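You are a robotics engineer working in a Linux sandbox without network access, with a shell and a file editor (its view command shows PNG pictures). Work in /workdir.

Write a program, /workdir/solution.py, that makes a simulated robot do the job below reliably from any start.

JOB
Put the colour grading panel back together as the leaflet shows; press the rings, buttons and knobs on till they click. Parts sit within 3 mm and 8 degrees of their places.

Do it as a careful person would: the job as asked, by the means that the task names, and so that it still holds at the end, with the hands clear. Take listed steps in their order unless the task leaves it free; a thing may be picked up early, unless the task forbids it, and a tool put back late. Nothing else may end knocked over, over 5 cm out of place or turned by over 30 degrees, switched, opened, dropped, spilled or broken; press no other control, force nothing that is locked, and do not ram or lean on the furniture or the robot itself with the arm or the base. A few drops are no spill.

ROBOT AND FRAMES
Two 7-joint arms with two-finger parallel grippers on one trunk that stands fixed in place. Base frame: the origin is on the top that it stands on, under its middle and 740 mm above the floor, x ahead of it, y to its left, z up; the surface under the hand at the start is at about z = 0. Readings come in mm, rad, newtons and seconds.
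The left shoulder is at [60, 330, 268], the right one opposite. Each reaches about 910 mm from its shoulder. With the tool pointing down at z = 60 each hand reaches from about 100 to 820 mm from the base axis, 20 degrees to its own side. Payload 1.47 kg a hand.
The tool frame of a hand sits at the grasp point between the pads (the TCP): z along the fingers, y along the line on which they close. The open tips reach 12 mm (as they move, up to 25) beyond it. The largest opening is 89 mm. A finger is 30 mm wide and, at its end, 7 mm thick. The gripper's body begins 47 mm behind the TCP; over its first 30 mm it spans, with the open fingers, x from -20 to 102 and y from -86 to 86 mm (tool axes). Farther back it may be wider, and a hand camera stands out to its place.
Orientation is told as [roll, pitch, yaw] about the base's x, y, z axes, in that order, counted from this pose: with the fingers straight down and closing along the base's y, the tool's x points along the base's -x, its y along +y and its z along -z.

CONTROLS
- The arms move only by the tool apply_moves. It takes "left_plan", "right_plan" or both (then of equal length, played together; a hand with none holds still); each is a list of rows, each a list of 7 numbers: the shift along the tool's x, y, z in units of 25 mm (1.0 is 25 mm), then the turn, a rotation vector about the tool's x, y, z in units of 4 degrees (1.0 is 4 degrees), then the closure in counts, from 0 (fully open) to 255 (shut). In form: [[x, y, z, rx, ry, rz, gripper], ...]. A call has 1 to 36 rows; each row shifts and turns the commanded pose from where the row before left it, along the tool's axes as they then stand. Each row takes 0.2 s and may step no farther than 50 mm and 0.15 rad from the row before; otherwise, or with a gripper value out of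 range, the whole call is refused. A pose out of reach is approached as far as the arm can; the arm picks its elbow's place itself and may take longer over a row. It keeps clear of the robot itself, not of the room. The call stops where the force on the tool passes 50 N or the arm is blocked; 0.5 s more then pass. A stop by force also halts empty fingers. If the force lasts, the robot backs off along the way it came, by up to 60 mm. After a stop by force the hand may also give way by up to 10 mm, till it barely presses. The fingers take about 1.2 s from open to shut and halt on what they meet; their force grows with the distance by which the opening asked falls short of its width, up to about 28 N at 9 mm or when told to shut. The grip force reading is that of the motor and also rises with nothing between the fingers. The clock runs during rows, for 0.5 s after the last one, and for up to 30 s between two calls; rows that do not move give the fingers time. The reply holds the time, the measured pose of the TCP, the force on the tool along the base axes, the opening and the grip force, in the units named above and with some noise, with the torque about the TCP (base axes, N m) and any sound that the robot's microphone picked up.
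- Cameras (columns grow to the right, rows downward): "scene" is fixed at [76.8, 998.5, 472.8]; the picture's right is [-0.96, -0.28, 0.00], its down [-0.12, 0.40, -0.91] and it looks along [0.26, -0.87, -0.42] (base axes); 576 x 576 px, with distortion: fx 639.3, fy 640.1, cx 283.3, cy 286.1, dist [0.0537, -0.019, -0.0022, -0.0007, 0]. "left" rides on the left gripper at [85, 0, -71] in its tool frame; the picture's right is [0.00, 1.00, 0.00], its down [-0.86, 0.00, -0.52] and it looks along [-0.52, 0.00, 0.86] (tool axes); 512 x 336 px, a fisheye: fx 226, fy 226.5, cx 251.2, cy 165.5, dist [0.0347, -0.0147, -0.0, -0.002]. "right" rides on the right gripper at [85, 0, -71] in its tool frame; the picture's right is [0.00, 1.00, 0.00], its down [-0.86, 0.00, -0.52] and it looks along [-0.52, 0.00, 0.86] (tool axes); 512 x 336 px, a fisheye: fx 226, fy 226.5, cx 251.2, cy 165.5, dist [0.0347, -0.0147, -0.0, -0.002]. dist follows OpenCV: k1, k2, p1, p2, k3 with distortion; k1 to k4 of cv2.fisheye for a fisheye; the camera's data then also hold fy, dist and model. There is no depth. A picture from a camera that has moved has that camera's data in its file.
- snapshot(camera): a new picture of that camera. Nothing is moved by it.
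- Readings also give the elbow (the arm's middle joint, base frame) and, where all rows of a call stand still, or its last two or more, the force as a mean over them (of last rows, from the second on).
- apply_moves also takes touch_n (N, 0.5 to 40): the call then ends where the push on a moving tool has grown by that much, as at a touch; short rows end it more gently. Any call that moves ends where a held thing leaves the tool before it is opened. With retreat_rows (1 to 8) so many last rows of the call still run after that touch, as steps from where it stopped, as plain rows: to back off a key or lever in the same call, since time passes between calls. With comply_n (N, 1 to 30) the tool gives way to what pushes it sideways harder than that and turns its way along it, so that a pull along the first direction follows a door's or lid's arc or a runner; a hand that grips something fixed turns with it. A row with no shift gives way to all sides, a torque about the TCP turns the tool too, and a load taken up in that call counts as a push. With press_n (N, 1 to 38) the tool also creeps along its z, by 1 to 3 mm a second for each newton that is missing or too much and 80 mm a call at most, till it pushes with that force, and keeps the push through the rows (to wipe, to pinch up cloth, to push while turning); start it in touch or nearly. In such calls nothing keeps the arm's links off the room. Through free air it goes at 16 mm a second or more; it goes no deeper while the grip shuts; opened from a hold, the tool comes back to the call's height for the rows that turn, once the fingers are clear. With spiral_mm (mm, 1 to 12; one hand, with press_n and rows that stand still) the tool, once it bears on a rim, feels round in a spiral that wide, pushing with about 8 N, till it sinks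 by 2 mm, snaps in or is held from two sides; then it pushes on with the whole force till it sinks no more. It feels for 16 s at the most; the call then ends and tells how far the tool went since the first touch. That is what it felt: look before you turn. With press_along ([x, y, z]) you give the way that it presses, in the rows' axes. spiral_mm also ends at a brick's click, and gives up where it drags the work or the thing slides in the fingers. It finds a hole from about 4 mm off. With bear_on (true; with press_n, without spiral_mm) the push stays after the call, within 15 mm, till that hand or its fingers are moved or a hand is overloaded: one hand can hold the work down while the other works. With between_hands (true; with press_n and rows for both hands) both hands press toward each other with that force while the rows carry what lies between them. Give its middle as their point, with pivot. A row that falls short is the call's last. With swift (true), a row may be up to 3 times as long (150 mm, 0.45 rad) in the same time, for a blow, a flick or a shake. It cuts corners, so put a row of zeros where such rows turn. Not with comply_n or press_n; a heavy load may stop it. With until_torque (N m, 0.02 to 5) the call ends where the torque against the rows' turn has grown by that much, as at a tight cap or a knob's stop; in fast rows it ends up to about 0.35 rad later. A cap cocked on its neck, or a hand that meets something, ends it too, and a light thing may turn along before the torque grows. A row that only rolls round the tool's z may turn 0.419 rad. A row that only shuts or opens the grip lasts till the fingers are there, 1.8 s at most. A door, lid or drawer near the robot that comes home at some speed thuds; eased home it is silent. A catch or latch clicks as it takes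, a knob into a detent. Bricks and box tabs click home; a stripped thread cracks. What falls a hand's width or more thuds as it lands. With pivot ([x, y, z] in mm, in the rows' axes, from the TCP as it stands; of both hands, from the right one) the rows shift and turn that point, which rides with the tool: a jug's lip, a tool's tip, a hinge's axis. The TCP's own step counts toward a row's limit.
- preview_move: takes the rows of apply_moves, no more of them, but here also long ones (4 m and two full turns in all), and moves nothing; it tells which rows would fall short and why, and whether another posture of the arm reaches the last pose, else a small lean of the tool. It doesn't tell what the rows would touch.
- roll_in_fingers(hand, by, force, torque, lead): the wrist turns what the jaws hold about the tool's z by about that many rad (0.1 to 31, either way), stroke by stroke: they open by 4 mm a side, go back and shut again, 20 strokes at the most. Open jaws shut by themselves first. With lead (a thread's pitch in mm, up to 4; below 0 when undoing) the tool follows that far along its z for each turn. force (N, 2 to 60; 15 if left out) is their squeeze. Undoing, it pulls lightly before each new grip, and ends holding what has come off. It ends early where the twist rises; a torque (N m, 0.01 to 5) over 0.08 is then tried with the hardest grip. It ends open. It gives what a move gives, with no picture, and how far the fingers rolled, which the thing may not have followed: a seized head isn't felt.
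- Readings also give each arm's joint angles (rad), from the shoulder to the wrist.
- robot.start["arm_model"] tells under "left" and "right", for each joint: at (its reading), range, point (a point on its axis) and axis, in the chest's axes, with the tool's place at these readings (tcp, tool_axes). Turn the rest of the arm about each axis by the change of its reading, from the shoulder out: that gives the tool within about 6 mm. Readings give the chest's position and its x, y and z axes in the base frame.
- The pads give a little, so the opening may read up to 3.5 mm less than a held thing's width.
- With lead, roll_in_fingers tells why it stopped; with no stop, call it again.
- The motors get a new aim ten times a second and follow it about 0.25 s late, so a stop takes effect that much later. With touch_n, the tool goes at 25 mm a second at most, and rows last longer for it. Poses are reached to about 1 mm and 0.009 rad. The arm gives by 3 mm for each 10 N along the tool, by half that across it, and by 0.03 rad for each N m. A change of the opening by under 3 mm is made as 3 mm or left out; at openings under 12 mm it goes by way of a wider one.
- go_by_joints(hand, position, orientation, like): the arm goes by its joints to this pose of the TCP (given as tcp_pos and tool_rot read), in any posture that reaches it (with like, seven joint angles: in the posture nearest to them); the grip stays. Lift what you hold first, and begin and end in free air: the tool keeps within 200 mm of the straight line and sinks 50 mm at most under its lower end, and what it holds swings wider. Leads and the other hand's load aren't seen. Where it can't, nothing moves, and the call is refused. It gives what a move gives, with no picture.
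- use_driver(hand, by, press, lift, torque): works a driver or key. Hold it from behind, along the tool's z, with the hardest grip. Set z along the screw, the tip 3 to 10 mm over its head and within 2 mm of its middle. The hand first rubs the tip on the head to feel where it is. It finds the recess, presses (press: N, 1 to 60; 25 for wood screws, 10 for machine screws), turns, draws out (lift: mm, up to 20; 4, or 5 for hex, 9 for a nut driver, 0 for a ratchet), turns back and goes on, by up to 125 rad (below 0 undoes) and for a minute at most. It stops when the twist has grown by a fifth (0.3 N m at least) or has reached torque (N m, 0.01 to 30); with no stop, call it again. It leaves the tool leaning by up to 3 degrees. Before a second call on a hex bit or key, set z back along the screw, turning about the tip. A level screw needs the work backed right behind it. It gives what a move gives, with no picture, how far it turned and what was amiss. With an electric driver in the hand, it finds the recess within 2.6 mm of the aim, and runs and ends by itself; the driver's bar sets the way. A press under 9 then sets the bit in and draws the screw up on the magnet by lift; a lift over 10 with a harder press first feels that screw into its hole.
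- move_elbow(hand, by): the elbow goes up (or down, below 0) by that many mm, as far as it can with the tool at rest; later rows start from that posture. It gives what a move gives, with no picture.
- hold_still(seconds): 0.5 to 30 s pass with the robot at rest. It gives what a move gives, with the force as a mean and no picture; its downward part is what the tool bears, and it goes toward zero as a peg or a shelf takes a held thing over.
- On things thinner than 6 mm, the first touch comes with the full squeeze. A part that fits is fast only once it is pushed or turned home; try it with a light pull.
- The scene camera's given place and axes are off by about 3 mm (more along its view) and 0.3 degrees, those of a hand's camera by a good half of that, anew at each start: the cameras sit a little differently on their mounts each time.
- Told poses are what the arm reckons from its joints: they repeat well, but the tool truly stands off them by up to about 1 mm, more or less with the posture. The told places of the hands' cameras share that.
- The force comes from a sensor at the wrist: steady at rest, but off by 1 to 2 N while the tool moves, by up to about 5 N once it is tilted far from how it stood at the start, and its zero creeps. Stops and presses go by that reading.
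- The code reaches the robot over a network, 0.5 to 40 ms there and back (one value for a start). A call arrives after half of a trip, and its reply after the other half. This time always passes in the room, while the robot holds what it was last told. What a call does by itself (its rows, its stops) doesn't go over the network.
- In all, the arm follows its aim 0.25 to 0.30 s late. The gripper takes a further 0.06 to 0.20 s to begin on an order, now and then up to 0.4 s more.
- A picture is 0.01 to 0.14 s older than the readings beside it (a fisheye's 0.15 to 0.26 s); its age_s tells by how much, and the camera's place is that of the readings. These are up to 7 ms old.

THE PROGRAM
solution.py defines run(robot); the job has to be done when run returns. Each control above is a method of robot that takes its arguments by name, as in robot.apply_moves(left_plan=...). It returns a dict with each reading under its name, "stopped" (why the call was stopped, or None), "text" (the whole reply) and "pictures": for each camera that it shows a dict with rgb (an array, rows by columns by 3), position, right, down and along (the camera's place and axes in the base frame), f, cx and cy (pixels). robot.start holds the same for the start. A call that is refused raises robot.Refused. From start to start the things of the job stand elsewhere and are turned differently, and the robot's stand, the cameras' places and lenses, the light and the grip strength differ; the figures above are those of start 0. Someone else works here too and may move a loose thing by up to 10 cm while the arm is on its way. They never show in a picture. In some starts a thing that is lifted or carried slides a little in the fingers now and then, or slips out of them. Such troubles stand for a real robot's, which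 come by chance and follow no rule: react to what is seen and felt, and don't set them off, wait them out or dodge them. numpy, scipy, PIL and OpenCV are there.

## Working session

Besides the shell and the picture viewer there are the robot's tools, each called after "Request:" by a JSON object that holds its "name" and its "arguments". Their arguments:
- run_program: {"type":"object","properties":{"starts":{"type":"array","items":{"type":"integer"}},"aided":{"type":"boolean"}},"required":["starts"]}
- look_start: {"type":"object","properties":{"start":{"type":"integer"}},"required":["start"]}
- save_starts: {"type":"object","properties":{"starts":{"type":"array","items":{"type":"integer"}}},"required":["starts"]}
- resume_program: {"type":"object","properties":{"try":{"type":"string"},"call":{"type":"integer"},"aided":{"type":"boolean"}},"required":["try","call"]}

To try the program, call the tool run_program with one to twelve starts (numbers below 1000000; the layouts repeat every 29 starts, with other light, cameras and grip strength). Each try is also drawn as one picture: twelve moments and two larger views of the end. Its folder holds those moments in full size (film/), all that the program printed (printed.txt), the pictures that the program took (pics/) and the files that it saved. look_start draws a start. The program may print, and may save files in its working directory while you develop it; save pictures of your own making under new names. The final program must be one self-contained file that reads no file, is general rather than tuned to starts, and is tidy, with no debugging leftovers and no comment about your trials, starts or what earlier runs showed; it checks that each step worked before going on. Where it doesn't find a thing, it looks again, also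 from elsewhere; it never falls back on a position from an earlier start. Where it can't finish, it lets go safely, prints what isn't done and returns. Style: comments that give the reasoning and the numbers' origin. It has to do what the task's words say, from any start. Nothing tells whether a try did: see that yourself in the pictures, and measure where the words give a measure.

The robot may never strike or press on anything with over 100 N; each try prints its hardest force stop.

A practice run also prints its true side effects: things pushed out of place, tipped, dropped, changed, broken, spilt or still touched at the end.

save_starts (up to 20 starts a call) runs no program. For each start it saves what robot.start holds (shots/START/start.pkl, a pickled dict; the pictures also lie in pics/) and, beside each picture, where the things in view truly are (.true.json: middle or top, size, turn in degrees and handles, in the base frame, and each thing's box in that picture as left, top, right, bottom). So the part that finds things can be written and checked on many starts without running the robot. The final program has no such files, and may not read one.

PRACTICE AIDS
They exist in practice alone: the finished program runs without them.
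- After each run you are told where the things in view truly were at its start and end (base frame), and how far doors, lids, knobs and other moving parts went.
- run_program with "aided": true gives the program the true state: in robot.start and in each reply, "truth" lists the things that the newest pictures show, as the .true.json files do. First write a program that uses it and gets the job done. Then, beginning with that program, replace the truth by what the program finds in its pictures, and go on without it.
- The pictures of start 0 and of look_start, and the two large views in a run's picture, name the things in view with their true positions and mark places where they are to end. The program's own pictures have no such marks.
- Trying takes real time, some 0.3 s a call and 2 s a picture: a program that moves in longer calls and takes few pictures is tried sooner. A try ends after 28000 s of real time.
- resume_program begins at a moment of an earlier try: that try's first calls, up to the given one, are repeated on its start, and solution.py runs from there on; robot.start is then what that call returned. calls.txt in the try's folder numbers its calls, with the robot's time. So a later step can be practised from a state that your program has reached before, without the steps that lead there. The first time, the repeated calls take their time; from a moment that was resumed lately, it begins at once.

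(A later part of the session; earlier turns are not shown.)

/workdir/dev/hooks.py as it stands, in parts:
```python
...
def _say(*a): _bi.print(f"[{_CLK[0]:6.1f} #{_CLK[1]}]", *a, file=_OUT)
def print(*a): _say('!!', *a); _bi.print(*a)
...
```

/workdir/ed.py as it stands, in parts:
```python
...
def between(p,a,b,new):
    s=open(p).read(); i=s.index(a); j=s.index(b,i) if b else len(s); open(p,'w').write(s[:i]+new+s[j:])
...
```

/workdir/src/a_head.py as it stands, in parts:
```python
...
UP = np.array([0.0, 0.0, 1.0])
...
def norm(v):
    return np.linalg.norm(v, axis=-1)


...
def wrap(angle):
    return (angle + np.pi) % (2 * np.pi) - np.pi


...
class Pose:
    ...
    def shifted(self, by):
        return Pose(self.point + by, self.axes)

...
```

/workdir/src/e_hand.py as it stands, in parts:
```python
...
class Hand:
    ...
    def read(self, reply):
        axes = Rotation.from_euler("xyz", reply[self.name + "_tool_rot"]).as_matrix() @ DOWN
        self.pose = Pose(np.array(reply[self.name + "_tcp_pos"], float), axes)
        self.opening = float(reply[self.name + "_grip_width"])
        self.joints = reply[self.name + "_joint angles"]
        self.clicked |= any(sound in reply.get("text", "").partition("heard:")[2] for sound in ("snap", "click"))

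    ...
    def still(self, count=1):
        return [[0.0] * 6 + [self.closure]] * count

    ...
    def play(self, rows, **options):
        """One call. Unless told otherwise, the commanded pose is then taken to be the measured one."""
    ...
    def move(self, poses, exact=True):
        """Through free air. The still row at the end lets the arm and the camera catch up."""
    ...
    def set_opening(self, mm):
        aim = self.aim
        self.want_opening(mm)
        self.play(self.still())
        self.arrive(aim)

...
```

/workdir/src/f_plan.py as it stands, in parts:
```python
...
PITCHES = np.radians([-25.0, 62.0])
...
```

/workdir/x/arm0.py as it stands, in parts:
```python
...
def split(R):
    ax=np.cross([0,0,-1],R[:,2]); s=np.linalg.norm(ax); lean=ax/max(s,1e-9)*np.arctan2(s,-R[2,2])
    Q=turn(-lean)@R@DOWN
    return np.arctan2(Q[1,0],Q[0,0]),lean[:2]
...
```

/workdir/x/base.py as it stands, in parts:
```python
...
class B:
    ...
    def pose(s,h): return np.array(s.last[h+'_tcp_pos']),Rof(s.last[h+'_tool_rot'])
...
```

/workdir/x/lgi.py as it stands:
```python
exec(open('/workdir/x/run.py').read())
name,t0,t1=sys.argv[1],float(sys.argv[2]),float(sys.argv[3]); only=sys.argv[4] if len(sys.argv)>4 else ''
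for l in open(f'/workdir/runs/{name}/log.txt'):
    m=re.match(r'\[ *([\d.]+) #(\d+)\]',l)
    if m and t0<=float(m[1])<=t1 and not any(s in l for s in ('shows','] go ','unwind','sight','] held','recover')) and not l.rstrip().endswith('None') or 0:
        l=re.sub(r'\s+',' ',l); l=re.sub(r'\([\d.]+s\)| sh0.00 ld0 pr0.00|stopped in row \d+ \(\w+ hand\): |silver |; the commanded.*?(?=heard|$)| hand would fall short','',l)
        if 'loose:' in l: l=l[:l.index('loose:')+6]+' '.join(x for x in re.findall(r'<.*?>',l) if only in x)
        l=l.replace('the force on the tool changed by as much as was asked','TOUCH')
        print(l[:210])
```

View /workdir/v/a.png

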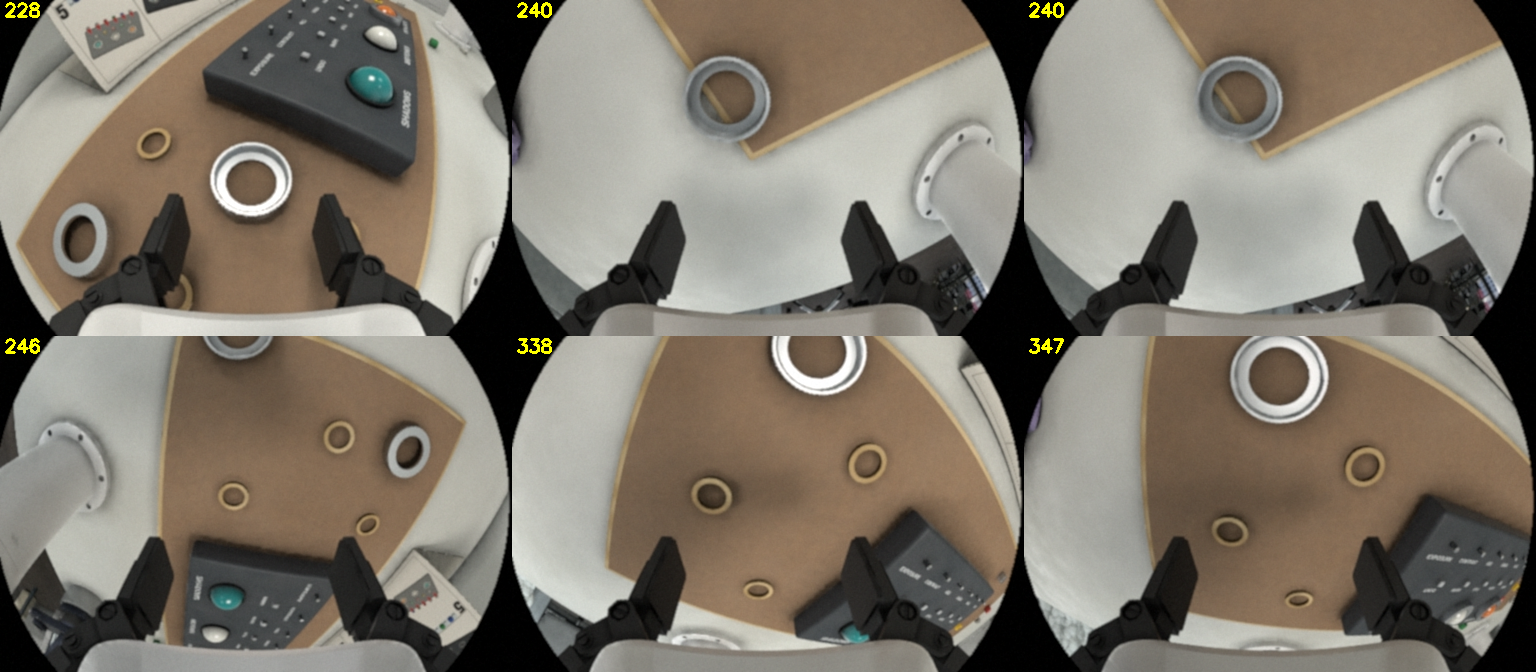

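```bash
cd /workdir && cat > x/t41.py <<'EOF'
import re,glob
for f in sorted(glob.glob('/workdir/runs/*/log.txt')):
    L=open(f).read().split('\n')
    for i,l in enumerate(L):
        m=re.search(r'#(\d+)\] pick (\w+) <silver ring \[(.*?)\] T(\d+).*-> <grasp (<.*?>)',l)
        if m and int(m[4])>40:
            g=[x for x in L[i+1:i+8] if '] go ' in x]
            s=re.search(r'-> (<.*?>)',g[0])[1] if g else ''
            nx=[x for x in L[i+1:i+30] if ('examine' in x or '!!' in x)][:1]
            print(f.split('/')[-2],m[1],m[2],'T'+m[4],re.sub(r'\s+',' ',m[5]+s),'|',[re.sub(r'\s+',' ',re.sub(r'.*(->|!!)','',x))[:50] for x in nx])
EOF
python3 x/t41.py
```

```text
017_start1 318 left T180 <[295.9 240. 37.4] y-166 l10><[445.4 327.4 49.9] y-120 l62> | [' <silver ring [463.1 361.1 16.8] T180 sh0.29 ld30 ']
017_start1 336 left T180 <[462.4 360. 38.3] y-120 l10><[465.4 325.5 45.4] y-120 l62> | [' silver ring: the silver ring is no longer where i']
017_start22 245 left T42 <[283.9 249.9 48.8] y90 l0><[455.1 392.5 40.2] y120 l25> | [' <silver ring [455.4 391.6 16.8] T0 sh0.52 ld140 p']
017_start4 264 left T44 <[348.9 336.9 49.6] y92 l0><[264.4 493.3 41.5] y120 l25> | [' <silver ring [262.7 494.3 16.8] T0 sh0.54 ld153 p']
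017_start9 265 left T180 <[351.7 397.6 38.3] y-151 l10><[411.6 501.5 44.5] y150 l62> | [' silver ring: the silver ring is no longer where i']
017_start9 291 left T180 <[449.6 471.9 38.3] y-151 l10><[410.7 502. 44.5] y150 l62> | [' silver ring: the silver ring is no longer where i']
017_start9 319 left T180 <[452. 475.2 38.3] y-136 l10><[429.2 491.5 44.1] y-90 l62> | [' silver ring: the silver ring is no longer where i']
017_start9 347 left T180 <[426.9 540.2 38.3] y-136 l10><[410.9 501.9 45.2] y150 l62> | [' silver ring: the silver ring is no longer where i']
017_start9 373 left T180 <[450.7 475.4 38.3] y-151 l10><[410.5 502.1 45.3] y150 l62> | [' silver ring: the silver ring is no longer where i']
017_start9 401 left T180 <[452.7 476.6 38.3] y-137 l10><[429.2 491.6 45.7] y-90 l62> | [' silver ring: the silver ring is no longer where i']
017_start9 429 left T180 <[428.5 539.1 38.3] y-136 l10><[410.9 501.9 45.3] y150 l62> | [' silver ring: the silver ring is no longer where i']
017_start9 464 left T180 <[452.8 477.7 38.3] y-151 l10><[363.8 435.6 150. ] y-136 l0> | [' silver ring: the silver ring has slipped out of t']
017_start9 487 left T180 <[458.4 471.1 38.3] y-136 l10><[411. 501.8 44.6] y150 l62> | [' silver ring: the silver ring is no longer where i']
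017_start9 522 left T180 <[451.6 476.4 38.3] y-151 l10><[410.2 502.3 45.4] y150 l62> | [' silver ring: the silver ring is no longer where i']
017_start9 550 left T180 <[453.3 477.2 38.3] y-136 l10><[410.3 502.2 45.3] y150 l62> | [' silver ring: the silver ring is no longer where i']
017_start9 576 left T180 <[452.3 477.7 38.3] y-152 l10><[410.4 502.2 45.5] y150 l62> | [' silver ring: the silver ring is no longer where i']
017_start9 604 left T180 <[454.2 478.2 38.3] y-137 l10><[410.9 501.9 44.7] y150 l62> | [' silver ring: the silver ring is no longer where i']
017_start9 657 left T180 <[453. 477.2 38.3] y-136 l10><[411.2 501.7 44.8] y150 l62> | [' silver ring: the silver ring is no longer where i']
017_start9 692 left T180 <[450.4 475. 38.3] y-151 l10><[411. 501.9 44.8] y150 l62> | [' silver ring: the silver ring is no longer where i']
017_start9 729 left T180 <[452.9 478.1 38.3] y-137 l10><[410.8 501.9 44.7] y150 l62> | [' silver ring: the silver ring is no longer where i']
017_start9 764 left T180 <[451.9 475.7 38.3] y-152 l10><[410.6 502. 45. ] y150 l62> | [' silver ring: the silver ring is no longer where i']
017_start9 819 left T180 <[451.7 475.6 38.3] y-136 l10><[410.1 502.3 45.6] y150 l62> | [' silver ring: the silver ring is no longer where i']
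017_start9 854 left T180 <[452.7 476. 38.3] y-136 l10><[410.5 502.1 45.1] y150 l62> | [' silver ring: the silver ring is no longer where i']
017_start9 895 left T180 <[395.1 520.2 38.3] y-152 l10><[410.1 502.3 44.8] y150 l62> | [' silver ring: the silver ring is no longer where i']
017_start9 923 left T180 <[452. 475.8 38.3] y-136 l10><[429.2 491.7 45.6] y-90 l62> | [' silver ring: the silver ring is no longer where i']
017_start9 951 left T180 <[428.5 539.2 38.3] y-137 l10><[410.8 502. 45.2] y150 l62> | [' silver ring: the silver ring is no longer where i']
017_start9 977 left T180 <[451.7 475.4 38.3] y-151 l10><[410.5 502.1 44.8] y150 l62> | [' silver ring: the silver ring is no longer where i']
017_start9 1014 left T180 <[453.2 477.5 38.3] y-136 l10><[410.7 502. 44.9] y150 l62> | [' silver ring: the silver ring is no longer where i']
017_start9 1040 left T180 <[452.6 476.9 38.3] y-152 l10><[410.2 502.3 44.9] y150 l62> | [' silver ring: the silver ring is no longer where i']
017_start9 1068 left T180 <[453.2 476.4 38.3] y-137 l10><[411.3 501.7 44. ] y150 l62> | [' silver ring: the silver ring is no longer where i']
017_start9 1121 left T180 <[452.1 476.2 38.3] y-136 l10><[411.1 501.8 45.1] y150 l62> | [' silver ring: the silver ring is no longer where i']
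017_start9 1147 left T180 <[451.7 477. 38.3] y-152 l10><[411.2 501.7 44.8] y150 l62> | [' silver ring: the silver ring is no longer where i']
017_start9 1184 left T180 <[451.5 474.1 38.3] y-136 l10><[410.8 502. 44.9] y150 l62> | [' silver ring: the silver ring is no longer where i']
017_start9 1210 left T180 <[451. 474.8 38.3] y-151 l10><[410.9 501.9 45.5] y150 l62> | [' silver ring: the silver ring is no longer where i']
017_start9 1236 left T180 <[451.7 476.5 38.3] y-151 l10><[410.1 502.4 45.2] y150 l62> | [' silver ring: the silver ring is no longer where i']
017_start9 1264 left T180 <[454. 477.4 38.3] y-136 l10><[410.5 502.1 45.4] y150 l62> | [' silver ring: the silver ring is no longer where i']
017_start9 1290 left T180 <[451.9 476.6 38.3] y-151 l10><[410.9 501.9 44.7] y150 l62> | [' silver ring: the silver ring is no longer where i']
017_start9 1318 left T180 <[451.4 474.5 38.3] y-136 l10><[410.6 502. 45.5] y150 l62> | [' silver ring: the silver ring is no longer where i']
017_start9 1344 left T180 <[452.1 474.9 38.3] y-151 l10><[411. 501.8 45.3] y150 l62> | [' silver ring: the silver ring is no longer where i']
017_start9 1372 left T180 <[451.3 474.6 38.3] y-136 l10><[410.6 502.1 45.7] y150 l62> | [' silver ring: the silver ring is no longer where i']
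017_start9 1398 left T180 <[452.6 474.2 38.3] y-151 l10><[410.3 502.2 45.2] y150 l62> | [' silver ring: the silver ring is no longer where i']
017_start9 1435 left T180 <[454.1 477.7 38.3] y-137 l10><[410.4 502.2 45. ] y150 l62> | [' silver ring: the silver ring is no longer where i']
017_start9 1461 left T180 <[451.9 477. 38.3] y-137 l10><[410.4 502.2 44.3] y150 l62> | [' silver ring: the silver ring is no longer where i']
017_start9 1487 left T180 <[451.8 476.4 38.3] y-152 l10><[410.4 502.2 45.6] y150 l62> | [' silver ring: the silver ring is no longer where i']
017_start9 1560 left T180 <[452.5 476.9 38.3] y-136 l10><[410.2 502.3 45.5] y150 l62> | [' silver ring: the silver ring is no longer where i']
017_start9 1586 left T180 <[454.4 472.6 38.3] y-136 l10><[410.3 502.2 45.8] y150 l62> | [' <silver ring [449.5 477.6 16.8] T180 sh0.30 ld54 ']
017_start9 1603 left T180 <[448.3 477.3 38.3] y-165 l10><[410.7 502. 45.1] y150 l62> | [' silver ring: the silver ring is no longer where i']
017_start9 1631 left T180 <[451.1 476.4 38.3] y-136 l10><[339.4 475.7 150. ] y-166 l0> | [' silver ring: the silver ring has slipped out of t']
017_start9 1661 left T180 <[464.1 468.5 38.3] y-151 l10><[410.5 502.1 44.9] y150 l62> | [' silver ring: the silver ring is no longer where i']
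017_start9 1689 left T180 <[451.9 477.6 38.3] y-137 l10><[411.2 501.7 45.3] y150 l62> | [' silver ring: the silver ring is no longer where i']
017_start9 1715 left T180 <[452.7 477.1 38.3] y-151 l10><[410.6 502. 44.9] y150 l62> | [' silver ring: the silver ring is no longer where i']
017_start9 1743 left T180 <[453.2 474.2 38.3] y-136 l10><[410.9 501.9 44.4] y150 l62> | [' silver ring: the silver ring is no longer where i']
017_start9 1778 left T180 <[454.1 477.2 38.3] y-151 l10><[367.8 460.3 150. ] y-166 l0> | [' silver ring: the silver ring has slipped out of t']
020_start37 197 left T180 <[287.9 346.6 36.2] y118 l60><[444.1 426. 77.1] y60 l62> | [' silver ring: the silver ring is no longer where i']
024_start46 231 left T180 <[346. 346.5 37.2] y118 l60><[276.7 446.1 77.1] y120 l62> | [' silver ring: the silver ring is no longer where i']
024_start46 329 left T180 <[249.6 496. 37.2] y-61 l60><[434. 456.2 77.1] y-30 l62> | [' silver ring: the silver ring is no longer where i']
024_start47 489 left T56 <[331.7 300. 54.3] y-68 l31><[455.2 437.4 37.9] y-90 l32> | [' <silver ring [455.3 445. 16.8] T0 sh0.53 ld146 pr']
024_start52 232 left T42 <[349.4 207.9 49.1] y-90 l27><[454.3 344.3 36.7] y-120 l15> | [' <silver ring [453.9 344.2 16.8] T0 sh0.51 ld136 p']
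024_start61 272 left T44 <[378.5 292.9 54. ] y101 l0><[454.3 439.6 41.3] y90 l44> | [' <silver ring [454. 444.4 16.8] T0 sh0.54 ld154 pr']
```

```bash
cd /workdir && cat dev/x4.py | head -30; cat build.sh; sed -n '/^ *23[3-8]/p' runs/024_start46/calls.txt | cut -c1-200; python3 x/lgi.py 020_start37 370 480 ring | cut -c1-170 | head -20
```

```text
def experiment(robot):
    h = Hand(robot, 'right'); h.closure = 255
    def P(pt):
        pose = Pose(np.array(pt, float), DOWN); pose.axes = attitude(h.outward(pose)); return pose
    def un(pt):
        try: h.unwind(P(pt)); return True
        except robot.Refused as e: _say('refused', pt, e)
    h.move(h.sweep(h.aim, P((440, -600, 300))), exact=False); _say(h.pose.point, np.round(h.joints, 2))
    if not un((440, -600, 300)):
        r = robot.move_elbow(hand='right', by=200); h.read(r); h.aim = h.pose
        _say('elbow', h.pose.point, np.round(h.joints, 2), r['right_elbow'], r['clock'])
        un((440, -600, 300))
    un((260, -520, 260))
#!/bin/bash
cd /workdir; cat src/[a-z]_*.py > solution.py
if [ "$1" = dev ]; then cat dev/hooks.py >> solution.py; shift; for f in "$@"; do cat $f >> solution.py; done; fi
python3 -m py_compile solution.py && wc -l solution.py
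233 438.6 s preview_move
234 443.8 s apply_moves
235 447.2 s apply_moves
236 448.4 s apply_moves
237 449.4 s apply_moves
238 449.4 s preview_move
[ 376.0 #234] call left {'touch_n': 25, 'retreat_rows': 1} [294.8, 214.4, 89.1] F [-0.2, 0.1, -0.3] w 41.2 None heard: snap 
[ 376.9 #235] press_home left <seat ring -114> [294.9 214.2 52.6] -> True  
[ 376.9 #235] insert left <seat ring -114> -> True  
[ 393.4 #248] examine right <white button [ 184.2 -207.9 12.2] T32 sh-0.03 ld1 pr0.40> -> <white button [ 183.3 -208.3 12.2] T33 sh0.25 ld23 pr0.70>  
[ 404.9 #255] pick right <white button [ 183.3 -208.3 12.2] T33 sh0.25 ld23 pr0.70> <seat white button -112> -> <grasp <[ 174.5 -201.8 34.9] y-132 l28> w19.00000000000002
[ 414.4 #260] set_down right <seat white button -112> -> None  
[ 416.8 #263] examine right <white button [ 309.1 -221.1 16.3] T6 sh0.00 ld0 pr1.50> -> <white button [ 309.1 -221.3 16.3] T0 sh0.52 ld25 pr1.50>  
[ 424.5 #270] pick right <white button [ 309.1 -221.3 16.3] T0 sh0.52 ld25 pr1.50> <seat white button -112> -> <grasp <[ 309.1 -221.3 39. ] y-180 l0> w19.0 o32.0 dTrue>  
[ 435.4 #275] call right {'touch_n': 5} [362.8, 212.8, 74.8] F [-0.5, 0.1, 0.9] w 18.9 TOUCH
[ 437.9 #276] call right {'press_n': 20, 'spiral_mm': 4} [363.2, 212.1, 73.4] F [-0.8, 0.7, 0.1] w 18.9 it sank and bears again, or is held from two sidesheard: snap 
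[ 439.8 #278] insert right <seat white button -112> -> True  
[ 442.8 #281] examine right <yellow button [ 235.3 -195.4 16.3] T0 sh0.28 ld15 pr1.03> -> <yellow button [ 235.2 -195.6 16.3] T0 sh0.55 ld35 pr1.03>  
[ 450.3 #288] pick right <yellow button [ 235.2 -195.6 16.3] T0 sh0.55 ld35 pr1.03> <seat yellow button -56> -> <grasp <[ 235.2 -195.6 39. ] y112 l0> w19.000000000000007 
[ 460.0 #293] call right {'touch_n': 5} [363.2, 156.7, 79.8] F [-0.9, 0.4, 0.0] w 18.9 TOUCH
[ 464.7 #294] call right {'press_n': 20, 'spiral_mm': 4} [362.2, 156.3, 74.1] F [-0.6, 0.7, 0.5] w 18.9 it sank and bears again, or is held from two sidesheard: snap 
[ 466.6 #296] insert right <seat yellow button -56> -> True  
[ 475.9 #302] examine right <red button [ 236. -343.8 6. ] T0 sh0.29 ld4 pr0.97> -> <red button [ 235.3 -344.4 6. ] T180 sh0.47 ld22 pr0.97>  
```

```bash
cd /workdir && cat > dev/x5.py <<'EOF'
def experiment(robot):
    h = Hand(robot, 'left'); h.closure = 255
    def T(tag):
        r = robot.snapshot(camera='scene'); r2 = robot.snapshot(camera='left')
        _say(tag, h.pose.point, h.opening, [(t['centre'], t['tilt']) for t in (r2.get('truth') or []) + (r.get('truth') or []) if 'ring' in t['name'] and norm(np.array(t['centre']) - h.pose.point) < 110])
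    T('held')
    h.set_opening(h.opening + 14); T('opened')
    h.play(h.still(3)); T('waited')
    h.move([h.aim.shifted(UP * 28)], exact=False); T('lifted')
EOF
./build.sh dev dev/x5.py
```

```text
2335 solution.py
```

Request:
{"name": "resume_program", "arguments": {"try": "024_start46", "call": 235, "aided": true}}

```text
start 46: the program ran to its end; ended at 451 s after 11 calls; force stops 0; side effects: none; picture: runs/025_start46/film.png
truly, at the start (base frame, mm): grading panel middle [340.0, 100.0, 33.0], turned -90.0 degrees; teal trackball middle [360.0, 435.0, 33.0], turned -90.0 degrees; white trackball middle [445.0, 345.0, 33.0], turned -90.0 degrees; orange trackball middle [275.0, 345.0, 33.0], turned -90.0 degrees; trackball ring middle [270.0, 435.0, 17.0], turned -90.0 degrees; trackball ring middle [360.0, 345.0, 17.0], turned -90.0 degrees; trackball ring middle [443.0, 448.0, 17.0], turned 29.0 degrees; silver panel knob middle [466.0, -121.0, 19.0], turned 72.0 degrees; silver panel knob middle [337.0, -344.0, 10.0], turned -4.0 degrees; red panel knob middle [387.0, -275.0, 19.0], turned -91.0 degrees; green panel knob middle [165.0, -119.0, 10.0], turned 91.0 degrees; blue panel knob middle [499.0, -272.0, 19.0], turned 74.0 degrees; silver panel knob middle [508.0, -171.0, 19.0], turned -47.0 degrees; white panel button middle [242.0, -304.0, 16.0], turned -29.0 degrees; yellow panel button middle [305.0, -206.0, 16.0], turned -94.0 degrees; red panel button middle [265.0, -171.0, 16.0], turned 108.0 degrees
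truly, at the end (base frame, mm): grading panel middle [338.0, 100.0, 33.0], turned -90.0 degrees; teal trackball middle [294.0, 215.0, 42.0], turned -141.0 degrees; white trackball middle [293.0, 100.0, 42.0], turned -151.0 degrees; orange trackball middle [292.0, -15.0, 42.0], turned 57.0 degrees; trackball ring middle [291.0, -15.0, 51.0], turned -171.0 degrees; trackball ring middle [240.0, 504.0, 17.0], turned 72.0 degrees; trackball ring middle [443.0, 448.0, 17.0], turned 29.0 degrees; silver panel knob middle [466.0, -121.0, 19.0], turned 72.0 degrees; silver panel knob middle [337.0, -344.0, 10.0], turned -4.0 degrees; red panel knob middle [387.0, -275.0, 19.0], turned -91.0 degrees; green panel knob middle [165.0, -119.0, 10.0], turned 91.0 degrees; blue panel knob middle [499.0, -272.0, 19.0], turned 74.0 degrees; silver panel knob middle [508.0, -171.0, 19.0], turned -47.0 degrees; white panel button middle [242.0, -304.0, 16.0], turned -29.0 degrees; yellow panel button middle [305.0, -206.0, 16.0], turned -94.0 degrees; red panel button middle [265.0, -171.0, 16.0], turned 108.0 degrees
clock 451 calls 11 pics 0 real 14 cpu 1
```

```bash
cd /workdir && cat runs/025_start46/log.txt | cut -c1-200; ls runs/025_start46/pics | grep png; python3 - <<'EOF'
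import cv2,glob,numpy as np
fs=sorted(glob.glob('/workdir/runs/025_start46/pics/*scene.png'))[-4:]
fl=sorted(glob.glob('/workdir/runs/025_start46/pics/*left.png'))[-4:]
a=np.hstack([cv2.resize(cv2.imread(f)[200:500,150:450],(384,384)) for f in fs]); b=np.hstack([cv2.resize(cv2.imread(f),(384,252)) for f in fl])
cv2.imwrite('/workdir/v/a.png',np.vstack([a,b]))
EOF
```

```text
[   0.0 #2] held [276.2 445.9  77.1] 58.1 [([264.0, 467.0, 76.0], 58), ([264.0, 467.0, 76.0], 58)]
[ 448.5 #5] opened [276.2 446.   77.1] 72.5 [([240.0, 504.0, 17.0], 180), ([240.0, 504.0, 17.0], 180)]
[ 449.7 #8] waited [276.2 446.   77.1] 72.5 [([240.0, 504.0, 17.0], 180), ([240.0, 504.0, 17.0], 180)]
[ 450.8 #11] lifted [275.9 446.2 104.5] 72.5 []
[ 450.8 #11] !! clock 451 calls 11 pics 0 real 14 cpu 1
271_scene.png
272_left.png
274_scene.png
275_left.png
277_scene.png
278_left.png
280_scene.png
281_left.png
```

View /workdir/v/a.png

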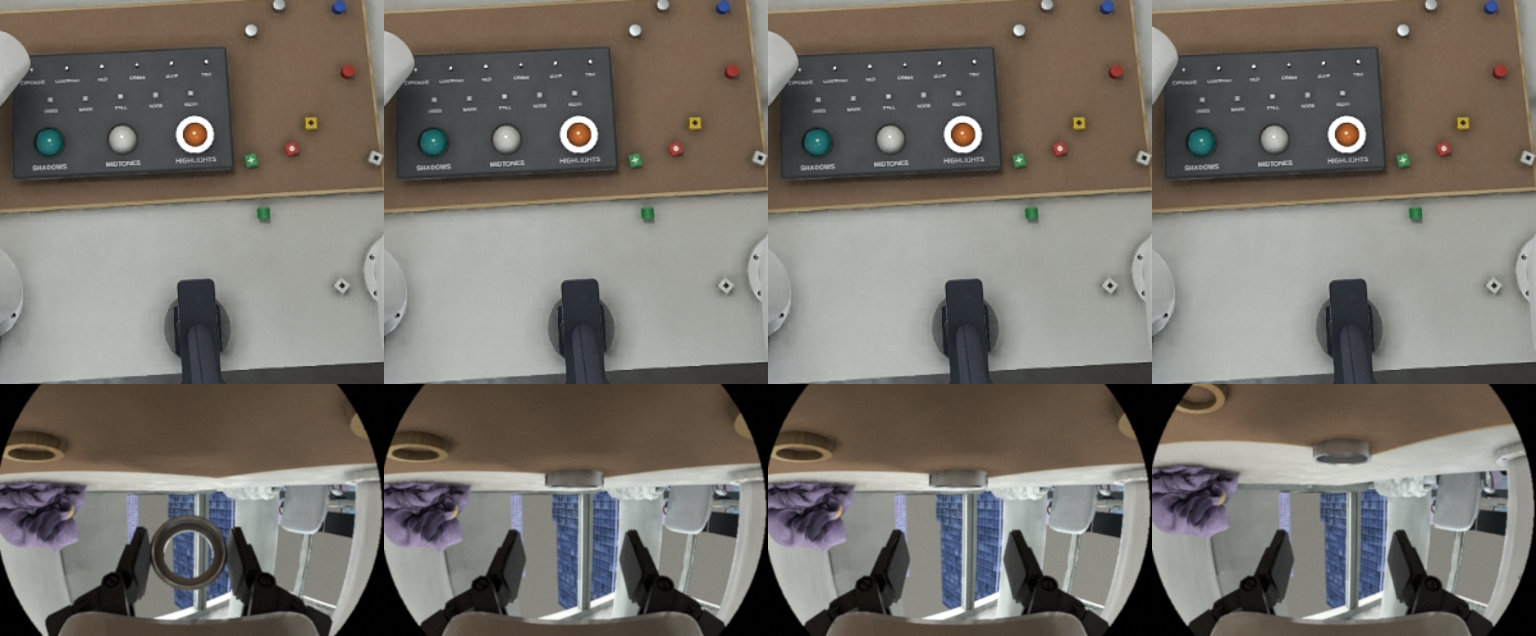

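```bash
cd /workdir && for f in runs/0{18,20}_*/log.txt runs/01[0-6]_*/log.txt; do grep -q INJECT $f || grep -B2 "slipped" $f | grep -v shows | sed -E 's/ +/ /g; s/sh[-0-9.]+ ld[-0-9]+ pr[-0-9.]+//; s/the commanded.*//' | cut -c1-200 | sed "s|^|$(echo $f | cut -d/ -f2) |"; done 2>/dev/null | head -40
```

```text
018_start18 [ 364.7 #235] pick right <yellow button [ 287.8 -156.5 16.3] T0 > <seat yellow button -56> -> <grasp <[ 287.8 -156.5 39. ] y-60 l0> w19.0 o32.0 dTrue> (0.5s)
018_start18 [ 367.5 #237] call right {} [335.3, 46.4, 112.9] F [-0.5, -0.2, 0.1] w 0.0 stopped in row 12 (right hand): the held thing left the tool; 
018_start18 [ 369.3 #238] !! yellow button: the yellow button has slipped out of the fingers
020_start32 [ 179.2 #115] pick left <silver ring [434.2 445.7 16.8] T0 > <seat silver ring -114> -> <grasp <[434.2 445.7 35.7] y146 l0> w58.000000000000014 o71.00000000000001 dTrue> (0.9s)
020_start32 [ 180.8 #117] call left {} [438.8, 388.2, 111.1] F [0.3, -0.1, 0.2] w 17.5 stopped in row 5 (left hand): the held thing left the tool; 
020_start32 [ 182.6 #118] !! silver ring: the silver ring has slipped out of the fingers
020_start32 --
020_start32 [ 477.0 #325] held button [ 0.2 0. 23.2] seen (array([-1.4, -0.1, 2.4]), 'perp 0.5', 'T3') TRUE [0.4 0.8 0.7] T0
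020_start32 [ 478.5 #327] call right {'touch_n': 5} [400.6, -25.5, 96.1] F [0.0, 0.2, 0.0] w 0.0 stopped in row 1 (right hand): the held thing left the tool; 
020_start32 [ 480.3 #328] !! white button: the white button has slipped out of the fingers
020_start32 --
020_start32 [ 610.3 #412] pick right <green knob [ 247.9 -286.3 18.8] T0 > <seat green knob 28> -> <grasp <[ 252.1 -288.6 45.6] y151 l10> w19.999999999999996 o33.0 dFalse> (0.4s)
020_start32 [ 612.9 #414] call right {} [279.7, -192.9, 105.3] F [0.1, 0.0, 0.0] w 0.0 stopped in row 10 (right hand): the held thing left the tool; 
020_start32 [ 614.6 #415] !! green knob: the green knob has slipped out of the fingers
020_start35 [ 338.4 #224] pick right <red button [ 236.7 -293.9 16.3] T0 > <seat red button 0> -> <grasp <[ 236.2 -294.3 41.5] y-137 l10> w19.000000000000018 o32.000000000000014 dFalse> (0.5s)
020_start35 [ 341.4 #226] call right {} [285.9, -157.1, 61.0] F [0.0, -0.6, -0.7] w 0.0 stopped in row 13 (right hand): the held thing left the tool; 
020_start35 [ 343.2 #227] !! red button: the red button has slipped out of the fingers
020_start37 [ 170.4 #116] pick left <silver ring [270.7 435.9 16.8] T0 > <seat silver ring 114> -> <grasp <[270.7 435.9 35.7] y112 l0> w58.000000000000014 o71.00000000000001 dTrue> (0.8s)
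020_start37 [ 173.5 #118] call left {} [283.8, 245.3, 109.6] F [-0.2, 0.3, -0.6] w 0.7 stopped in row 12 (left hand): the held thing left the tool; 
020_start37 [ 175.3 #119] !! silver ring: the silver ring has slipped out of the fingers
013_start7 [ 433.3 #282] pick right <yellow button [ 350.7 -271.2 16.3] T0 > <seat yellow button -56> -> <grasp <[ 350.7 -271.2 39. ] y149 l0> w19.0 o32.0 dTrue> (0.3s)
013_start7 [ 435.1 #284] call right {} [354.1, -176.4, 113.8] F [-0.2, -0.2, -0.5] w 0.0 stopped in row 7 (right hand): the held thing left the tool; 
013_start7 [ 436.8 #285] !! yellow button: the yellow button has slipped out of the fingers
013_start8 [ 591.0 #381] pick right <silver knob [ 423.9 -130.9 18.8] T0 > <seat silver knob 140> -> <grasp <[ 423.9 -130.9 41. ] y-163 l0> w20.0 o33.0 dTrue> (0.4s)
013_start8 [ 592.8 #383] call right {} [420.7, -105.0, 100.9] F [0.0, -0.1, 0.4] w 0.0 stopped in row 7 (right hand): the held thing left the tool; 
013_start8 [ 594.5 #384] !! silver knob: the silver knob has slipped out of the fingers
015_start10 [ 547.8 #344] pick right <silver knob [ 509.2 -115.1 18.8] T0 > <seat silver knob -84> -> <grasp <[ 509.2 -115.1 41. ] y152 l0> w20.0 o33.0 dTrue> (0.4s)
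015_start10 [ 549.3 #346] call right {} [481.0, -78.6, 114.9] F [0.0, -0.6, 0.1] w 0.0 stopped in row 5 (right hand): the held thing left the tool; 
015_start10 [ 551.1 #347] !! silver knob: the silver knob has slipped out of the fingers
015_start13 [ 238.6 #156] pick left <silver ring [360.7 344.3 16.8] T0 > <seat silver ring 114> -> <grasp <[360.7 344.3 35.7] y-139 l0> w58.0 o71.0 dTrue> (0.8s)
015_start13 [ 240.0 #158] call left {} [353.2, 299.5, 110.7] F [0.4, -0.1, 0.1] w 22.4 stopped in row 5 (left hand): the held thing left the tool; 
015_start13 [ 241.8 #159] !! silver ring: the silver ring has slipped out of the fingers
015_start18 [ 970.6 #896] pick right <silver knob [ 368.2 -230.6 18.8] T0 > <seat silver knob -84> -> <grasp <[ 368.2 -230.6 41. ] y-63 l0> w20.0 o33.0 dTrue> (0.4s)
015_start18 [ 972.6 #898] call right {} [380.6, -116.5, 115.6] F [-0.9, -0.5, -0.1] w 0.0 stopped in row 8 (right hand): the held thing left the tool; 
015_start18 [ 974.4 #899] !! silver knob: the silver knob has slipped out of the fingers
015_start20 [ 427.5 #277] pick right <white button [ 308.2 -326.9 16.3] T0 > <seat white button -112> -> <grasp <[ 308.2 -326.9 39. ] y150 l0> w19.0 o32.0 dTrue> (0.3s)
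015_start20 [ 429.6 #279] call right {} [324.2, -210.6, 113.1] F [0.4, -0.5, 0.1] w 0.0 stopped in row 9 (right hand): the held thing left the tool; 
015_start20 [ 431.4 #280] !! white button: the white button has slipped out of the fingers
015_start7 [ 510.2 #340] pick right <blue knob [ 399.1 -397.6 10. ] T90 > <seat blue knob 84> -> <grasp <[ 399.2 -402.6 32.2] y91 l0> w20.0 o33.0 dFalse> (0.4s)
015_start7 [ 512.8 #342] call right {} [454.5, -336.1, 98.9] F [0.1, -0.3, -0.1] w 0.0 stopped in row 10 (right hand): the held thing left the tool; 
```

```bash
cd /workdir && cat src/d_find.py
```

```text
# ---------------------------------------------------------------- finding the parts


def samples_round(middle, radii, views):
    """The colours that the views show on level rings round this point."""
    points = middle + np.array([[level(a) * r for a in np.arange(24) * np.pi / 12] for r in radii])
    return np.vstack([colours[seen] for colours, seen in (view.sample(points) for view in views)])


def colour_at(middle, radii, views, names):
    """The colour on rings round this point: one of the named hues, "pale", or None for anything else."""
    colours = samples_round(middle, radii, views)
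    if len(colours) < 12:
        return None
    hue, saturation = hue_and_saturation(colours)
    # The mat and the brass stands have the orange ball's hue, but are duller than 0.55.
    vivid = (saturation > np.where((hue > 12) & (hue < 44), 0.58, 0.38)) & (colours.max(1) > 35)
    for name in sorted(set(names) & set(HUES)):
        if np.mean(vivid & (np.abs(wrap(np.radians(hue - HUES[name]))) < np.radians(20))) > 0.4:
            return name
    return "pale" if np.mean((saturation < 0.2) & (colours.mean(1) > 60)) > 0.5 else None


def kinds_for(shape, colour):
    """The (kind, colour) of the job's parts that a round spot of this shape and colour can be."""
    names = ("white", "silver") if colour == "pale" else (colour,)
    kinds = ("button", "knob") if shape == "small" else (shape,)
    return [(kind, c) for kind in kinds for c in names if c in KIT[kind]]


def round_spots(views, ground, on_panel):
    """Places where the views show a roughly round outline of a part's size: (score, shape, point)."""
    chart = Chart(1.5, 0.0)
    inside = ground.panel.outside(chart.points) < 0
    floor = np.where(ground.mat.outside(chart.points) < 0, MAT_TOP, 0.0)
    # The outline that shows best lies about 15 mm above the support.
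    chart.points[..., 2] = 15 + (PANEL_TOP if on_panel else cv2.GaussianBlur(floor, (0, 0), 8))
    shapes = {"small": (10.3,), "sign": (3.6,), "ball": (23.0,), "ring": (RING_BORE, 29.0)}
    totals = {shape: np.zeros(floor.shape, np.float32) for shape in shapes}
    weights = np.full(floor.shape, 0.03, np.float32)
    for view in views:
        centre = ((view.eye[:2] - chart.LOW) / chart.step).astype(int)
        reach = int(1.3 * view.eye[2] / chart.step)
        window = tuple(slice(max(c - reach, 0), c + reach) for c in centre)
        points = chart.points[window]
        mask = view.clear.copy()
        for outline in ground.cover(on_panel):
            view.paint_out(mask, outline)
        colours, seen = view.sample(points, mask)
        seen = cv2.erode(seen.astype(np.uint8), np.ones((3, 3), np.uint8))
        strengths = edge_strengths(colours, seen > 0, view.eye[2] / view.focal[0] / chart.step) * seen
        strengths = [cv2.dilate(layer, np.ones((3, 3), np.uint8)) for layer in strengths]
        weight = (view.steepness(points) ** 5 * cv2.blur(seen.astype(np.float32), (15, 15)) ** 3).astype(np.float32)
        weights[window] += weight
        for shape, radii in shapes.items():
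            arcs = np.array([sum(np.roll(strengths[k % BINS], np.rint(-level(k * np.pi / BINS)[:2] * r / chart.step)
                                         .astype(int), (0, 1)) for r in radii) for k in range(2 * BINS)]) / len(radii)
            # Two parallel lines are no part: the weaker directions count most.
            across = (arcs[:BINS] + arcs[BINS:]).reshape(4, 3, *seen.shape).mean(1) / 2
            totals[shape][window] += weight * cv2.dilate((across.mean(0) + across.min(0)) / 2, np.ones((3, 3), np.uint8))
    allowed = (inside == on_panel) & (ground.leaflet.inside(at_height(chart.points, 0.0)) < 0)
    for base, radius in [(b, 68) for b in BASES.values()] + [(np.zeros(2), 55)]:
        allowed &= norm(chart.points[..., :2] - base) > radius
    # A white button's black sign often shows better than its outline.
    totals["small"] = np.maximum(totals["small"], (totals["small"] + cv2.dilate(totals.pop("sign"), None)) / 2)
    spots = []
    for shape in totals:
        score = cv2.GaussianBlur(totals[shape] / weights, (0, 0), 1.2) * allowed
        peaks = (score == cv2.dilate(score, np.ones((17, 17), np.uint8))) & (score > 0.24)
        spots += [(score[i], shape, chart.points[i]) for i in zip(*np.nonzero(peaks))]
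    return sorted(spots, key=lambda spot: -spot[0])[:70]


def best_views(views, point, count):
    """The views that show this point most sharply, without a finger in the way."""
    round_it = point + np.array([[level(a) * 12 for a in np.arange(8) * np.pi / 4]])
    rated = [(view.sharpness(point) * view.sample(round_it)[1].mean() ** 2, i) for i, view in enumerate(views)]
    best = sorted(rated, reverse=True)[:count]
    return [views[i] for rating, i in best if rating > max(0.25, 0.45 * best[0][0])]


def identify(shape, point, slack, views, room):
    """The part at this point, of whichever kind that the panel still lacks fits best, or None."""
    radii, names = ((8.0, 14.0), KIT["ball"]) if shape == "ball" else ((6.0, 7.0), KIT["button"] + KIT["knob"])
    colour = "pale" if shape == "ring" else colour_at(point, radii, views[:1], names)
    fits = [fit_part(*sort, point, slack, views, room) for sort in kinds_for(shape, colour) if room.empty_seats(*sort)]
    if not fits:
        return None
    best, *others = sorted(fits, key=lambda part: -part.score)
    best.lead = min([best.lead] + [best.score - other.score for other in others])
    return best


def least_share(part, room, from_afar=False):
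    """The share from which a fit counts as a part. Real ones reach 0.2 to 0.5; stems, collars and
    labels 0.12. A pale part on the grey table is fainter, and so is a small one from afar."""
    if room.panel.outside(part.middle) < 0:
        return 0.15
    faint = part.colour not in HUES and room.mat.outside(part.middle) > -15 and room.panel.outside(part.middle) > 30
    return 0.11 - 0.15 * faint - 0.15 * (from_afar and SIZE[part.kind][0] < 20)


def overlap(first, second):
    """Whether two parts would take up the same room. A ring has room for a ball in its well."""
    if {first.kind, second.kind} == {"ball", "ring"} and SEATED["ball"] in (first.middle[2], second.middle[2]):
        return False
    return norm(first.middle - second.middle) < 0.8 * (SIZE[first.kind][0] + SIZE[second.kind][0])


def spots_by_panel(panel):
    """A ring that has fallen against the panel's side isn't round from above, so its shape is tried
    all along there."""
    return [(0.3, "ring", at_height(panel.place(uv), 30.0))
            for uv in box_points(-PANEL_HALF - 14, PANEL_HALF + 14, 22) if (np.abs(uv) > PANEL_HALF + 13).any()]


def find_parts(spots, views, room):
    """All that looks like a part at these spots, the clearest first. From this far a faint one may
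    be nothing, or another kind; a closer look decides."""
    found, known = [], room.seated()
    for roundness, shape, point in spots:
        certain = [part for part in found if part.share > 0.15 and (shape == "small" or part.kind in ("ball", "ring"))]
        certain += [part for part in known if (shape, part.kind) != ("ring", "ball")]
        if any(norm((point - part.middle)[:2]) < SIZE[part.kind][0] + 4 for part in certain):
            continue
        near = best_views(views, point, 3)
        part = identify(shape, point, 7.5 if shape == "small" else 12, near, room) if near else None
        if part and max(roundness, roundness + part.share) > 0.3 and part.share > least_share(part, room, True):
            part.promise = roundness + part.share
            found.append(part)
    kept = []
    for part in sorted(found, key=lambda p: -p.promise * SIZE[p.kind][0] ** 0.5):
        if not any(overlap(part, other) for other in [*known, *kept]):
            kept.append(part)
    return sorted(kept, key=lambda p: -p.promise)


def find_stands(views, room):
    """Round things on the mat that are no parts."""
    return [point for roundness, shape, point in round_spots(views, room, False)
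            if shape == "small" and roundness > 0.3 and room.mat.outside(point) < -15
            and all(part.distance(point) > 12 for part in room.loose)]


def end_contrast(part, view):
    """Of the part's end that faces this view: which end it is (1 top, -1 bottom, as fitted), how
    well it shows, and its darkest and brightest spot near the middle over the brightness round them."""
    facing = unit(view.eye - part.middle) @ part.axes[:, 2]
    end = 1 if facing > 0 else -1
    face = grid(np.array([-8.0, -8.0, end * SIZE[part.kind][1]]), np.array([0.5, 0, 0]), np.array([0, 0.5, 0]), 33, 33)
    points = part.middle + face @ part.axes.T
    colours, seen = view.sample(points)
    grey, radius = cv2.blur(colours.mean(-1), (3, 3)) + 5, norm(face[..., :2])
    spots = grey[radius < 2.3] / np.median(grey[(radius > 6) & (radius < 8)])
    return end, abs(facing) * view.sharpness(part.middle) * seen[radius < 6].all(), spots.min(), spots.max()


def turn_top_out(part):
    """Decides which end of a knob or button is its top, since their outlines don't tell: the
    bottom has a dark hole. Returns whether a view showed an end well enough."""
    if part.kind in ("ball", "ring"):
        return True
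    end, quality, darkest, brightest = max((end_contrast(part, view) for view in part.views), key=lambda e: e[1])
    if part.kind == "knob":
        is_top = darkest > 0.78
    elif part.colour in ("red", "green"):
        is_top = brightest * darkest > 1
    else:
        # The black sign is darker than the hole, into which the pale walls throw light.
        is_top = darkest < 0.3 or (darkest < 0.55 and end > 0)
    if quality > 0.3 and is_top != (end > 0):
        part.axes = part.axes * [1, -1, -1]
    return quality > 0.45


def fit_held(held, view):
    """Where the held part sits between the fingers now, in the tool's frame, or None if it isn't
    to be seen. One view hardly tells a shift across the pads from one along them; its weight pulls
    it along them, so that is the looser tie."""
    tool = Pose(view.tcp, view.tool)
    expected = tool.carries(held)
    edges = None if held.kind == "ball" else model_edges(held.kind, held.colour)
    patch = Patch(view, expected.middle, view.tool, 2 * SIZE[held.kind][0] + 25)

    def prior(middles, axes):
        shift = (middles - expected.middle) @ view.tool / [0.8, 0.4, 3.0]
        spin = Rotation.from_matrix(axes @ expected.axes.T).as_rotvec() @ view.tool / [0.015, 0.06, 0.015]
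        return -0.8 * (np.log1p(shift ** 2).sum(1) + np.log1p(spin ** 2).sum(1)) - (shift[:, 1] ** 2) / 2

    starts = [(expected.middle + view.tool[:, 2] * slide, turn(view.tool[:, 1] * pitch) @ expected.axes)
              for slide in (-2, 0, 3, 6) for pitch in (-0.3, 0, 0.3)]
    middles, axes, totals, shares = refine(held.kind, edges, [patch], *map(np.array, zip(*starts)), prior)
    best = totals.argmax()
    return tool.holds(held.moved(middles[best], axes[best])) if shares[best] > 0.05 else None


def has_slid(held, view):
    """Whether the part has clearly shifted or tilted between the fingers since it was taken."""
    seen = fit_held(held, view)
    if seen is None:
        return False
    across_sight = norm(np.cross(seen.middle - held.middle, unit(held.middle - CAMERA)))
    # A well centres its ball by itself.
    return across_sight > 6 if held.kind == "ball" else across_sight > 2.8 or norm(seen.axes[:2, 2]) > 0.25
```

```bash
cd /workdir && cat > /tmp/e.py <<'EOF'
exec(open('/workdir/ed.py').read())
between(F, '''    if held.kind == "ring":
        # Tilted, it holds the tool high''', '''        pitch = np.clip(wanted, *PITCHES)''', '''    # Upright, a part falls back from up to 50 degrees; on its side, a button from 32 and a ring from 12.
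    sideways = 0.1 if held.kind == "ring" else 0.42
    for wanted, most, more in [(upright, 0.62, 0)] + [(wrap(upright + s * np.pi / 2), sideways, 1) for s in (-1, 1)]:
''')
EOF
cat ed.py; python3 /tmp/e.py; sed -n '/^def setting_down/,/^def pitched/p' src/f_plan.py
```

```text
def sub(p,a,b,n=1):
    s=open(p).read(); assert s.count(a)>=1,(p,a); assert n!=1 or s.count(a)==1,(p,a,s.count(a)); open(p,'w').write(s.replace(a,b))
def between(p,a,b,new):
    s=open(p).read(); i=s.index(a); j=s.index(b,i) if b else len(s); open(p,'w').write(s[:i]+new+s[j:])
A,B,C,D,E,F,G=['/workdir/src/'+n for n in ('a_head.py','b_view.py','c_fit.py','d_find.py','e_hand.py','f_plan.py','g_job.py')]
H='/workdir/dev/hooks.py'
def setting_down(held):
    """How to pitch the tool to set a held part down as near upright as may be. Returns the pitch,
    the angle by which the part then has to tip over by itself, and how many more grasps it needs
    before it stands upright."""
    top = held.axes[:, 2]
    if held.kind == "ball":
        return 0.0, 0.0, 0
    if abs(top[1]) > 0.7:
        # Held by its top and bottom, it stays on its side; a button has to come down on a face.
        side = held.axes[:, 0]
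        return (wrap(4 * np.arctan2(side[0], -side[2])) / 4 * (held.kind == "button")).clip(*PITCHES), 0.0, 1
    upright = np.arctan2(top[0], -top[2])
    # Upright, a part falls back from up to 50 degrees; on its side, a button from 32 and a ring from 12.
    sideways = 0.1 if held.kind == "ring" else 0.42
    for wanted, most, more in [(upright, 0.62, 0)] + [(wrap(upright + s * np.pi / 2), sideways, 1) for s in (-1, 1)]:
        pitch = np.clip(wanted, *PITCHES)
        if abs(wanted - pitch) < most:
            return pitch, abs(wanted - pitch), more
    return 0.0, 0.0, 3


def pitched(yaw, pitch):
```

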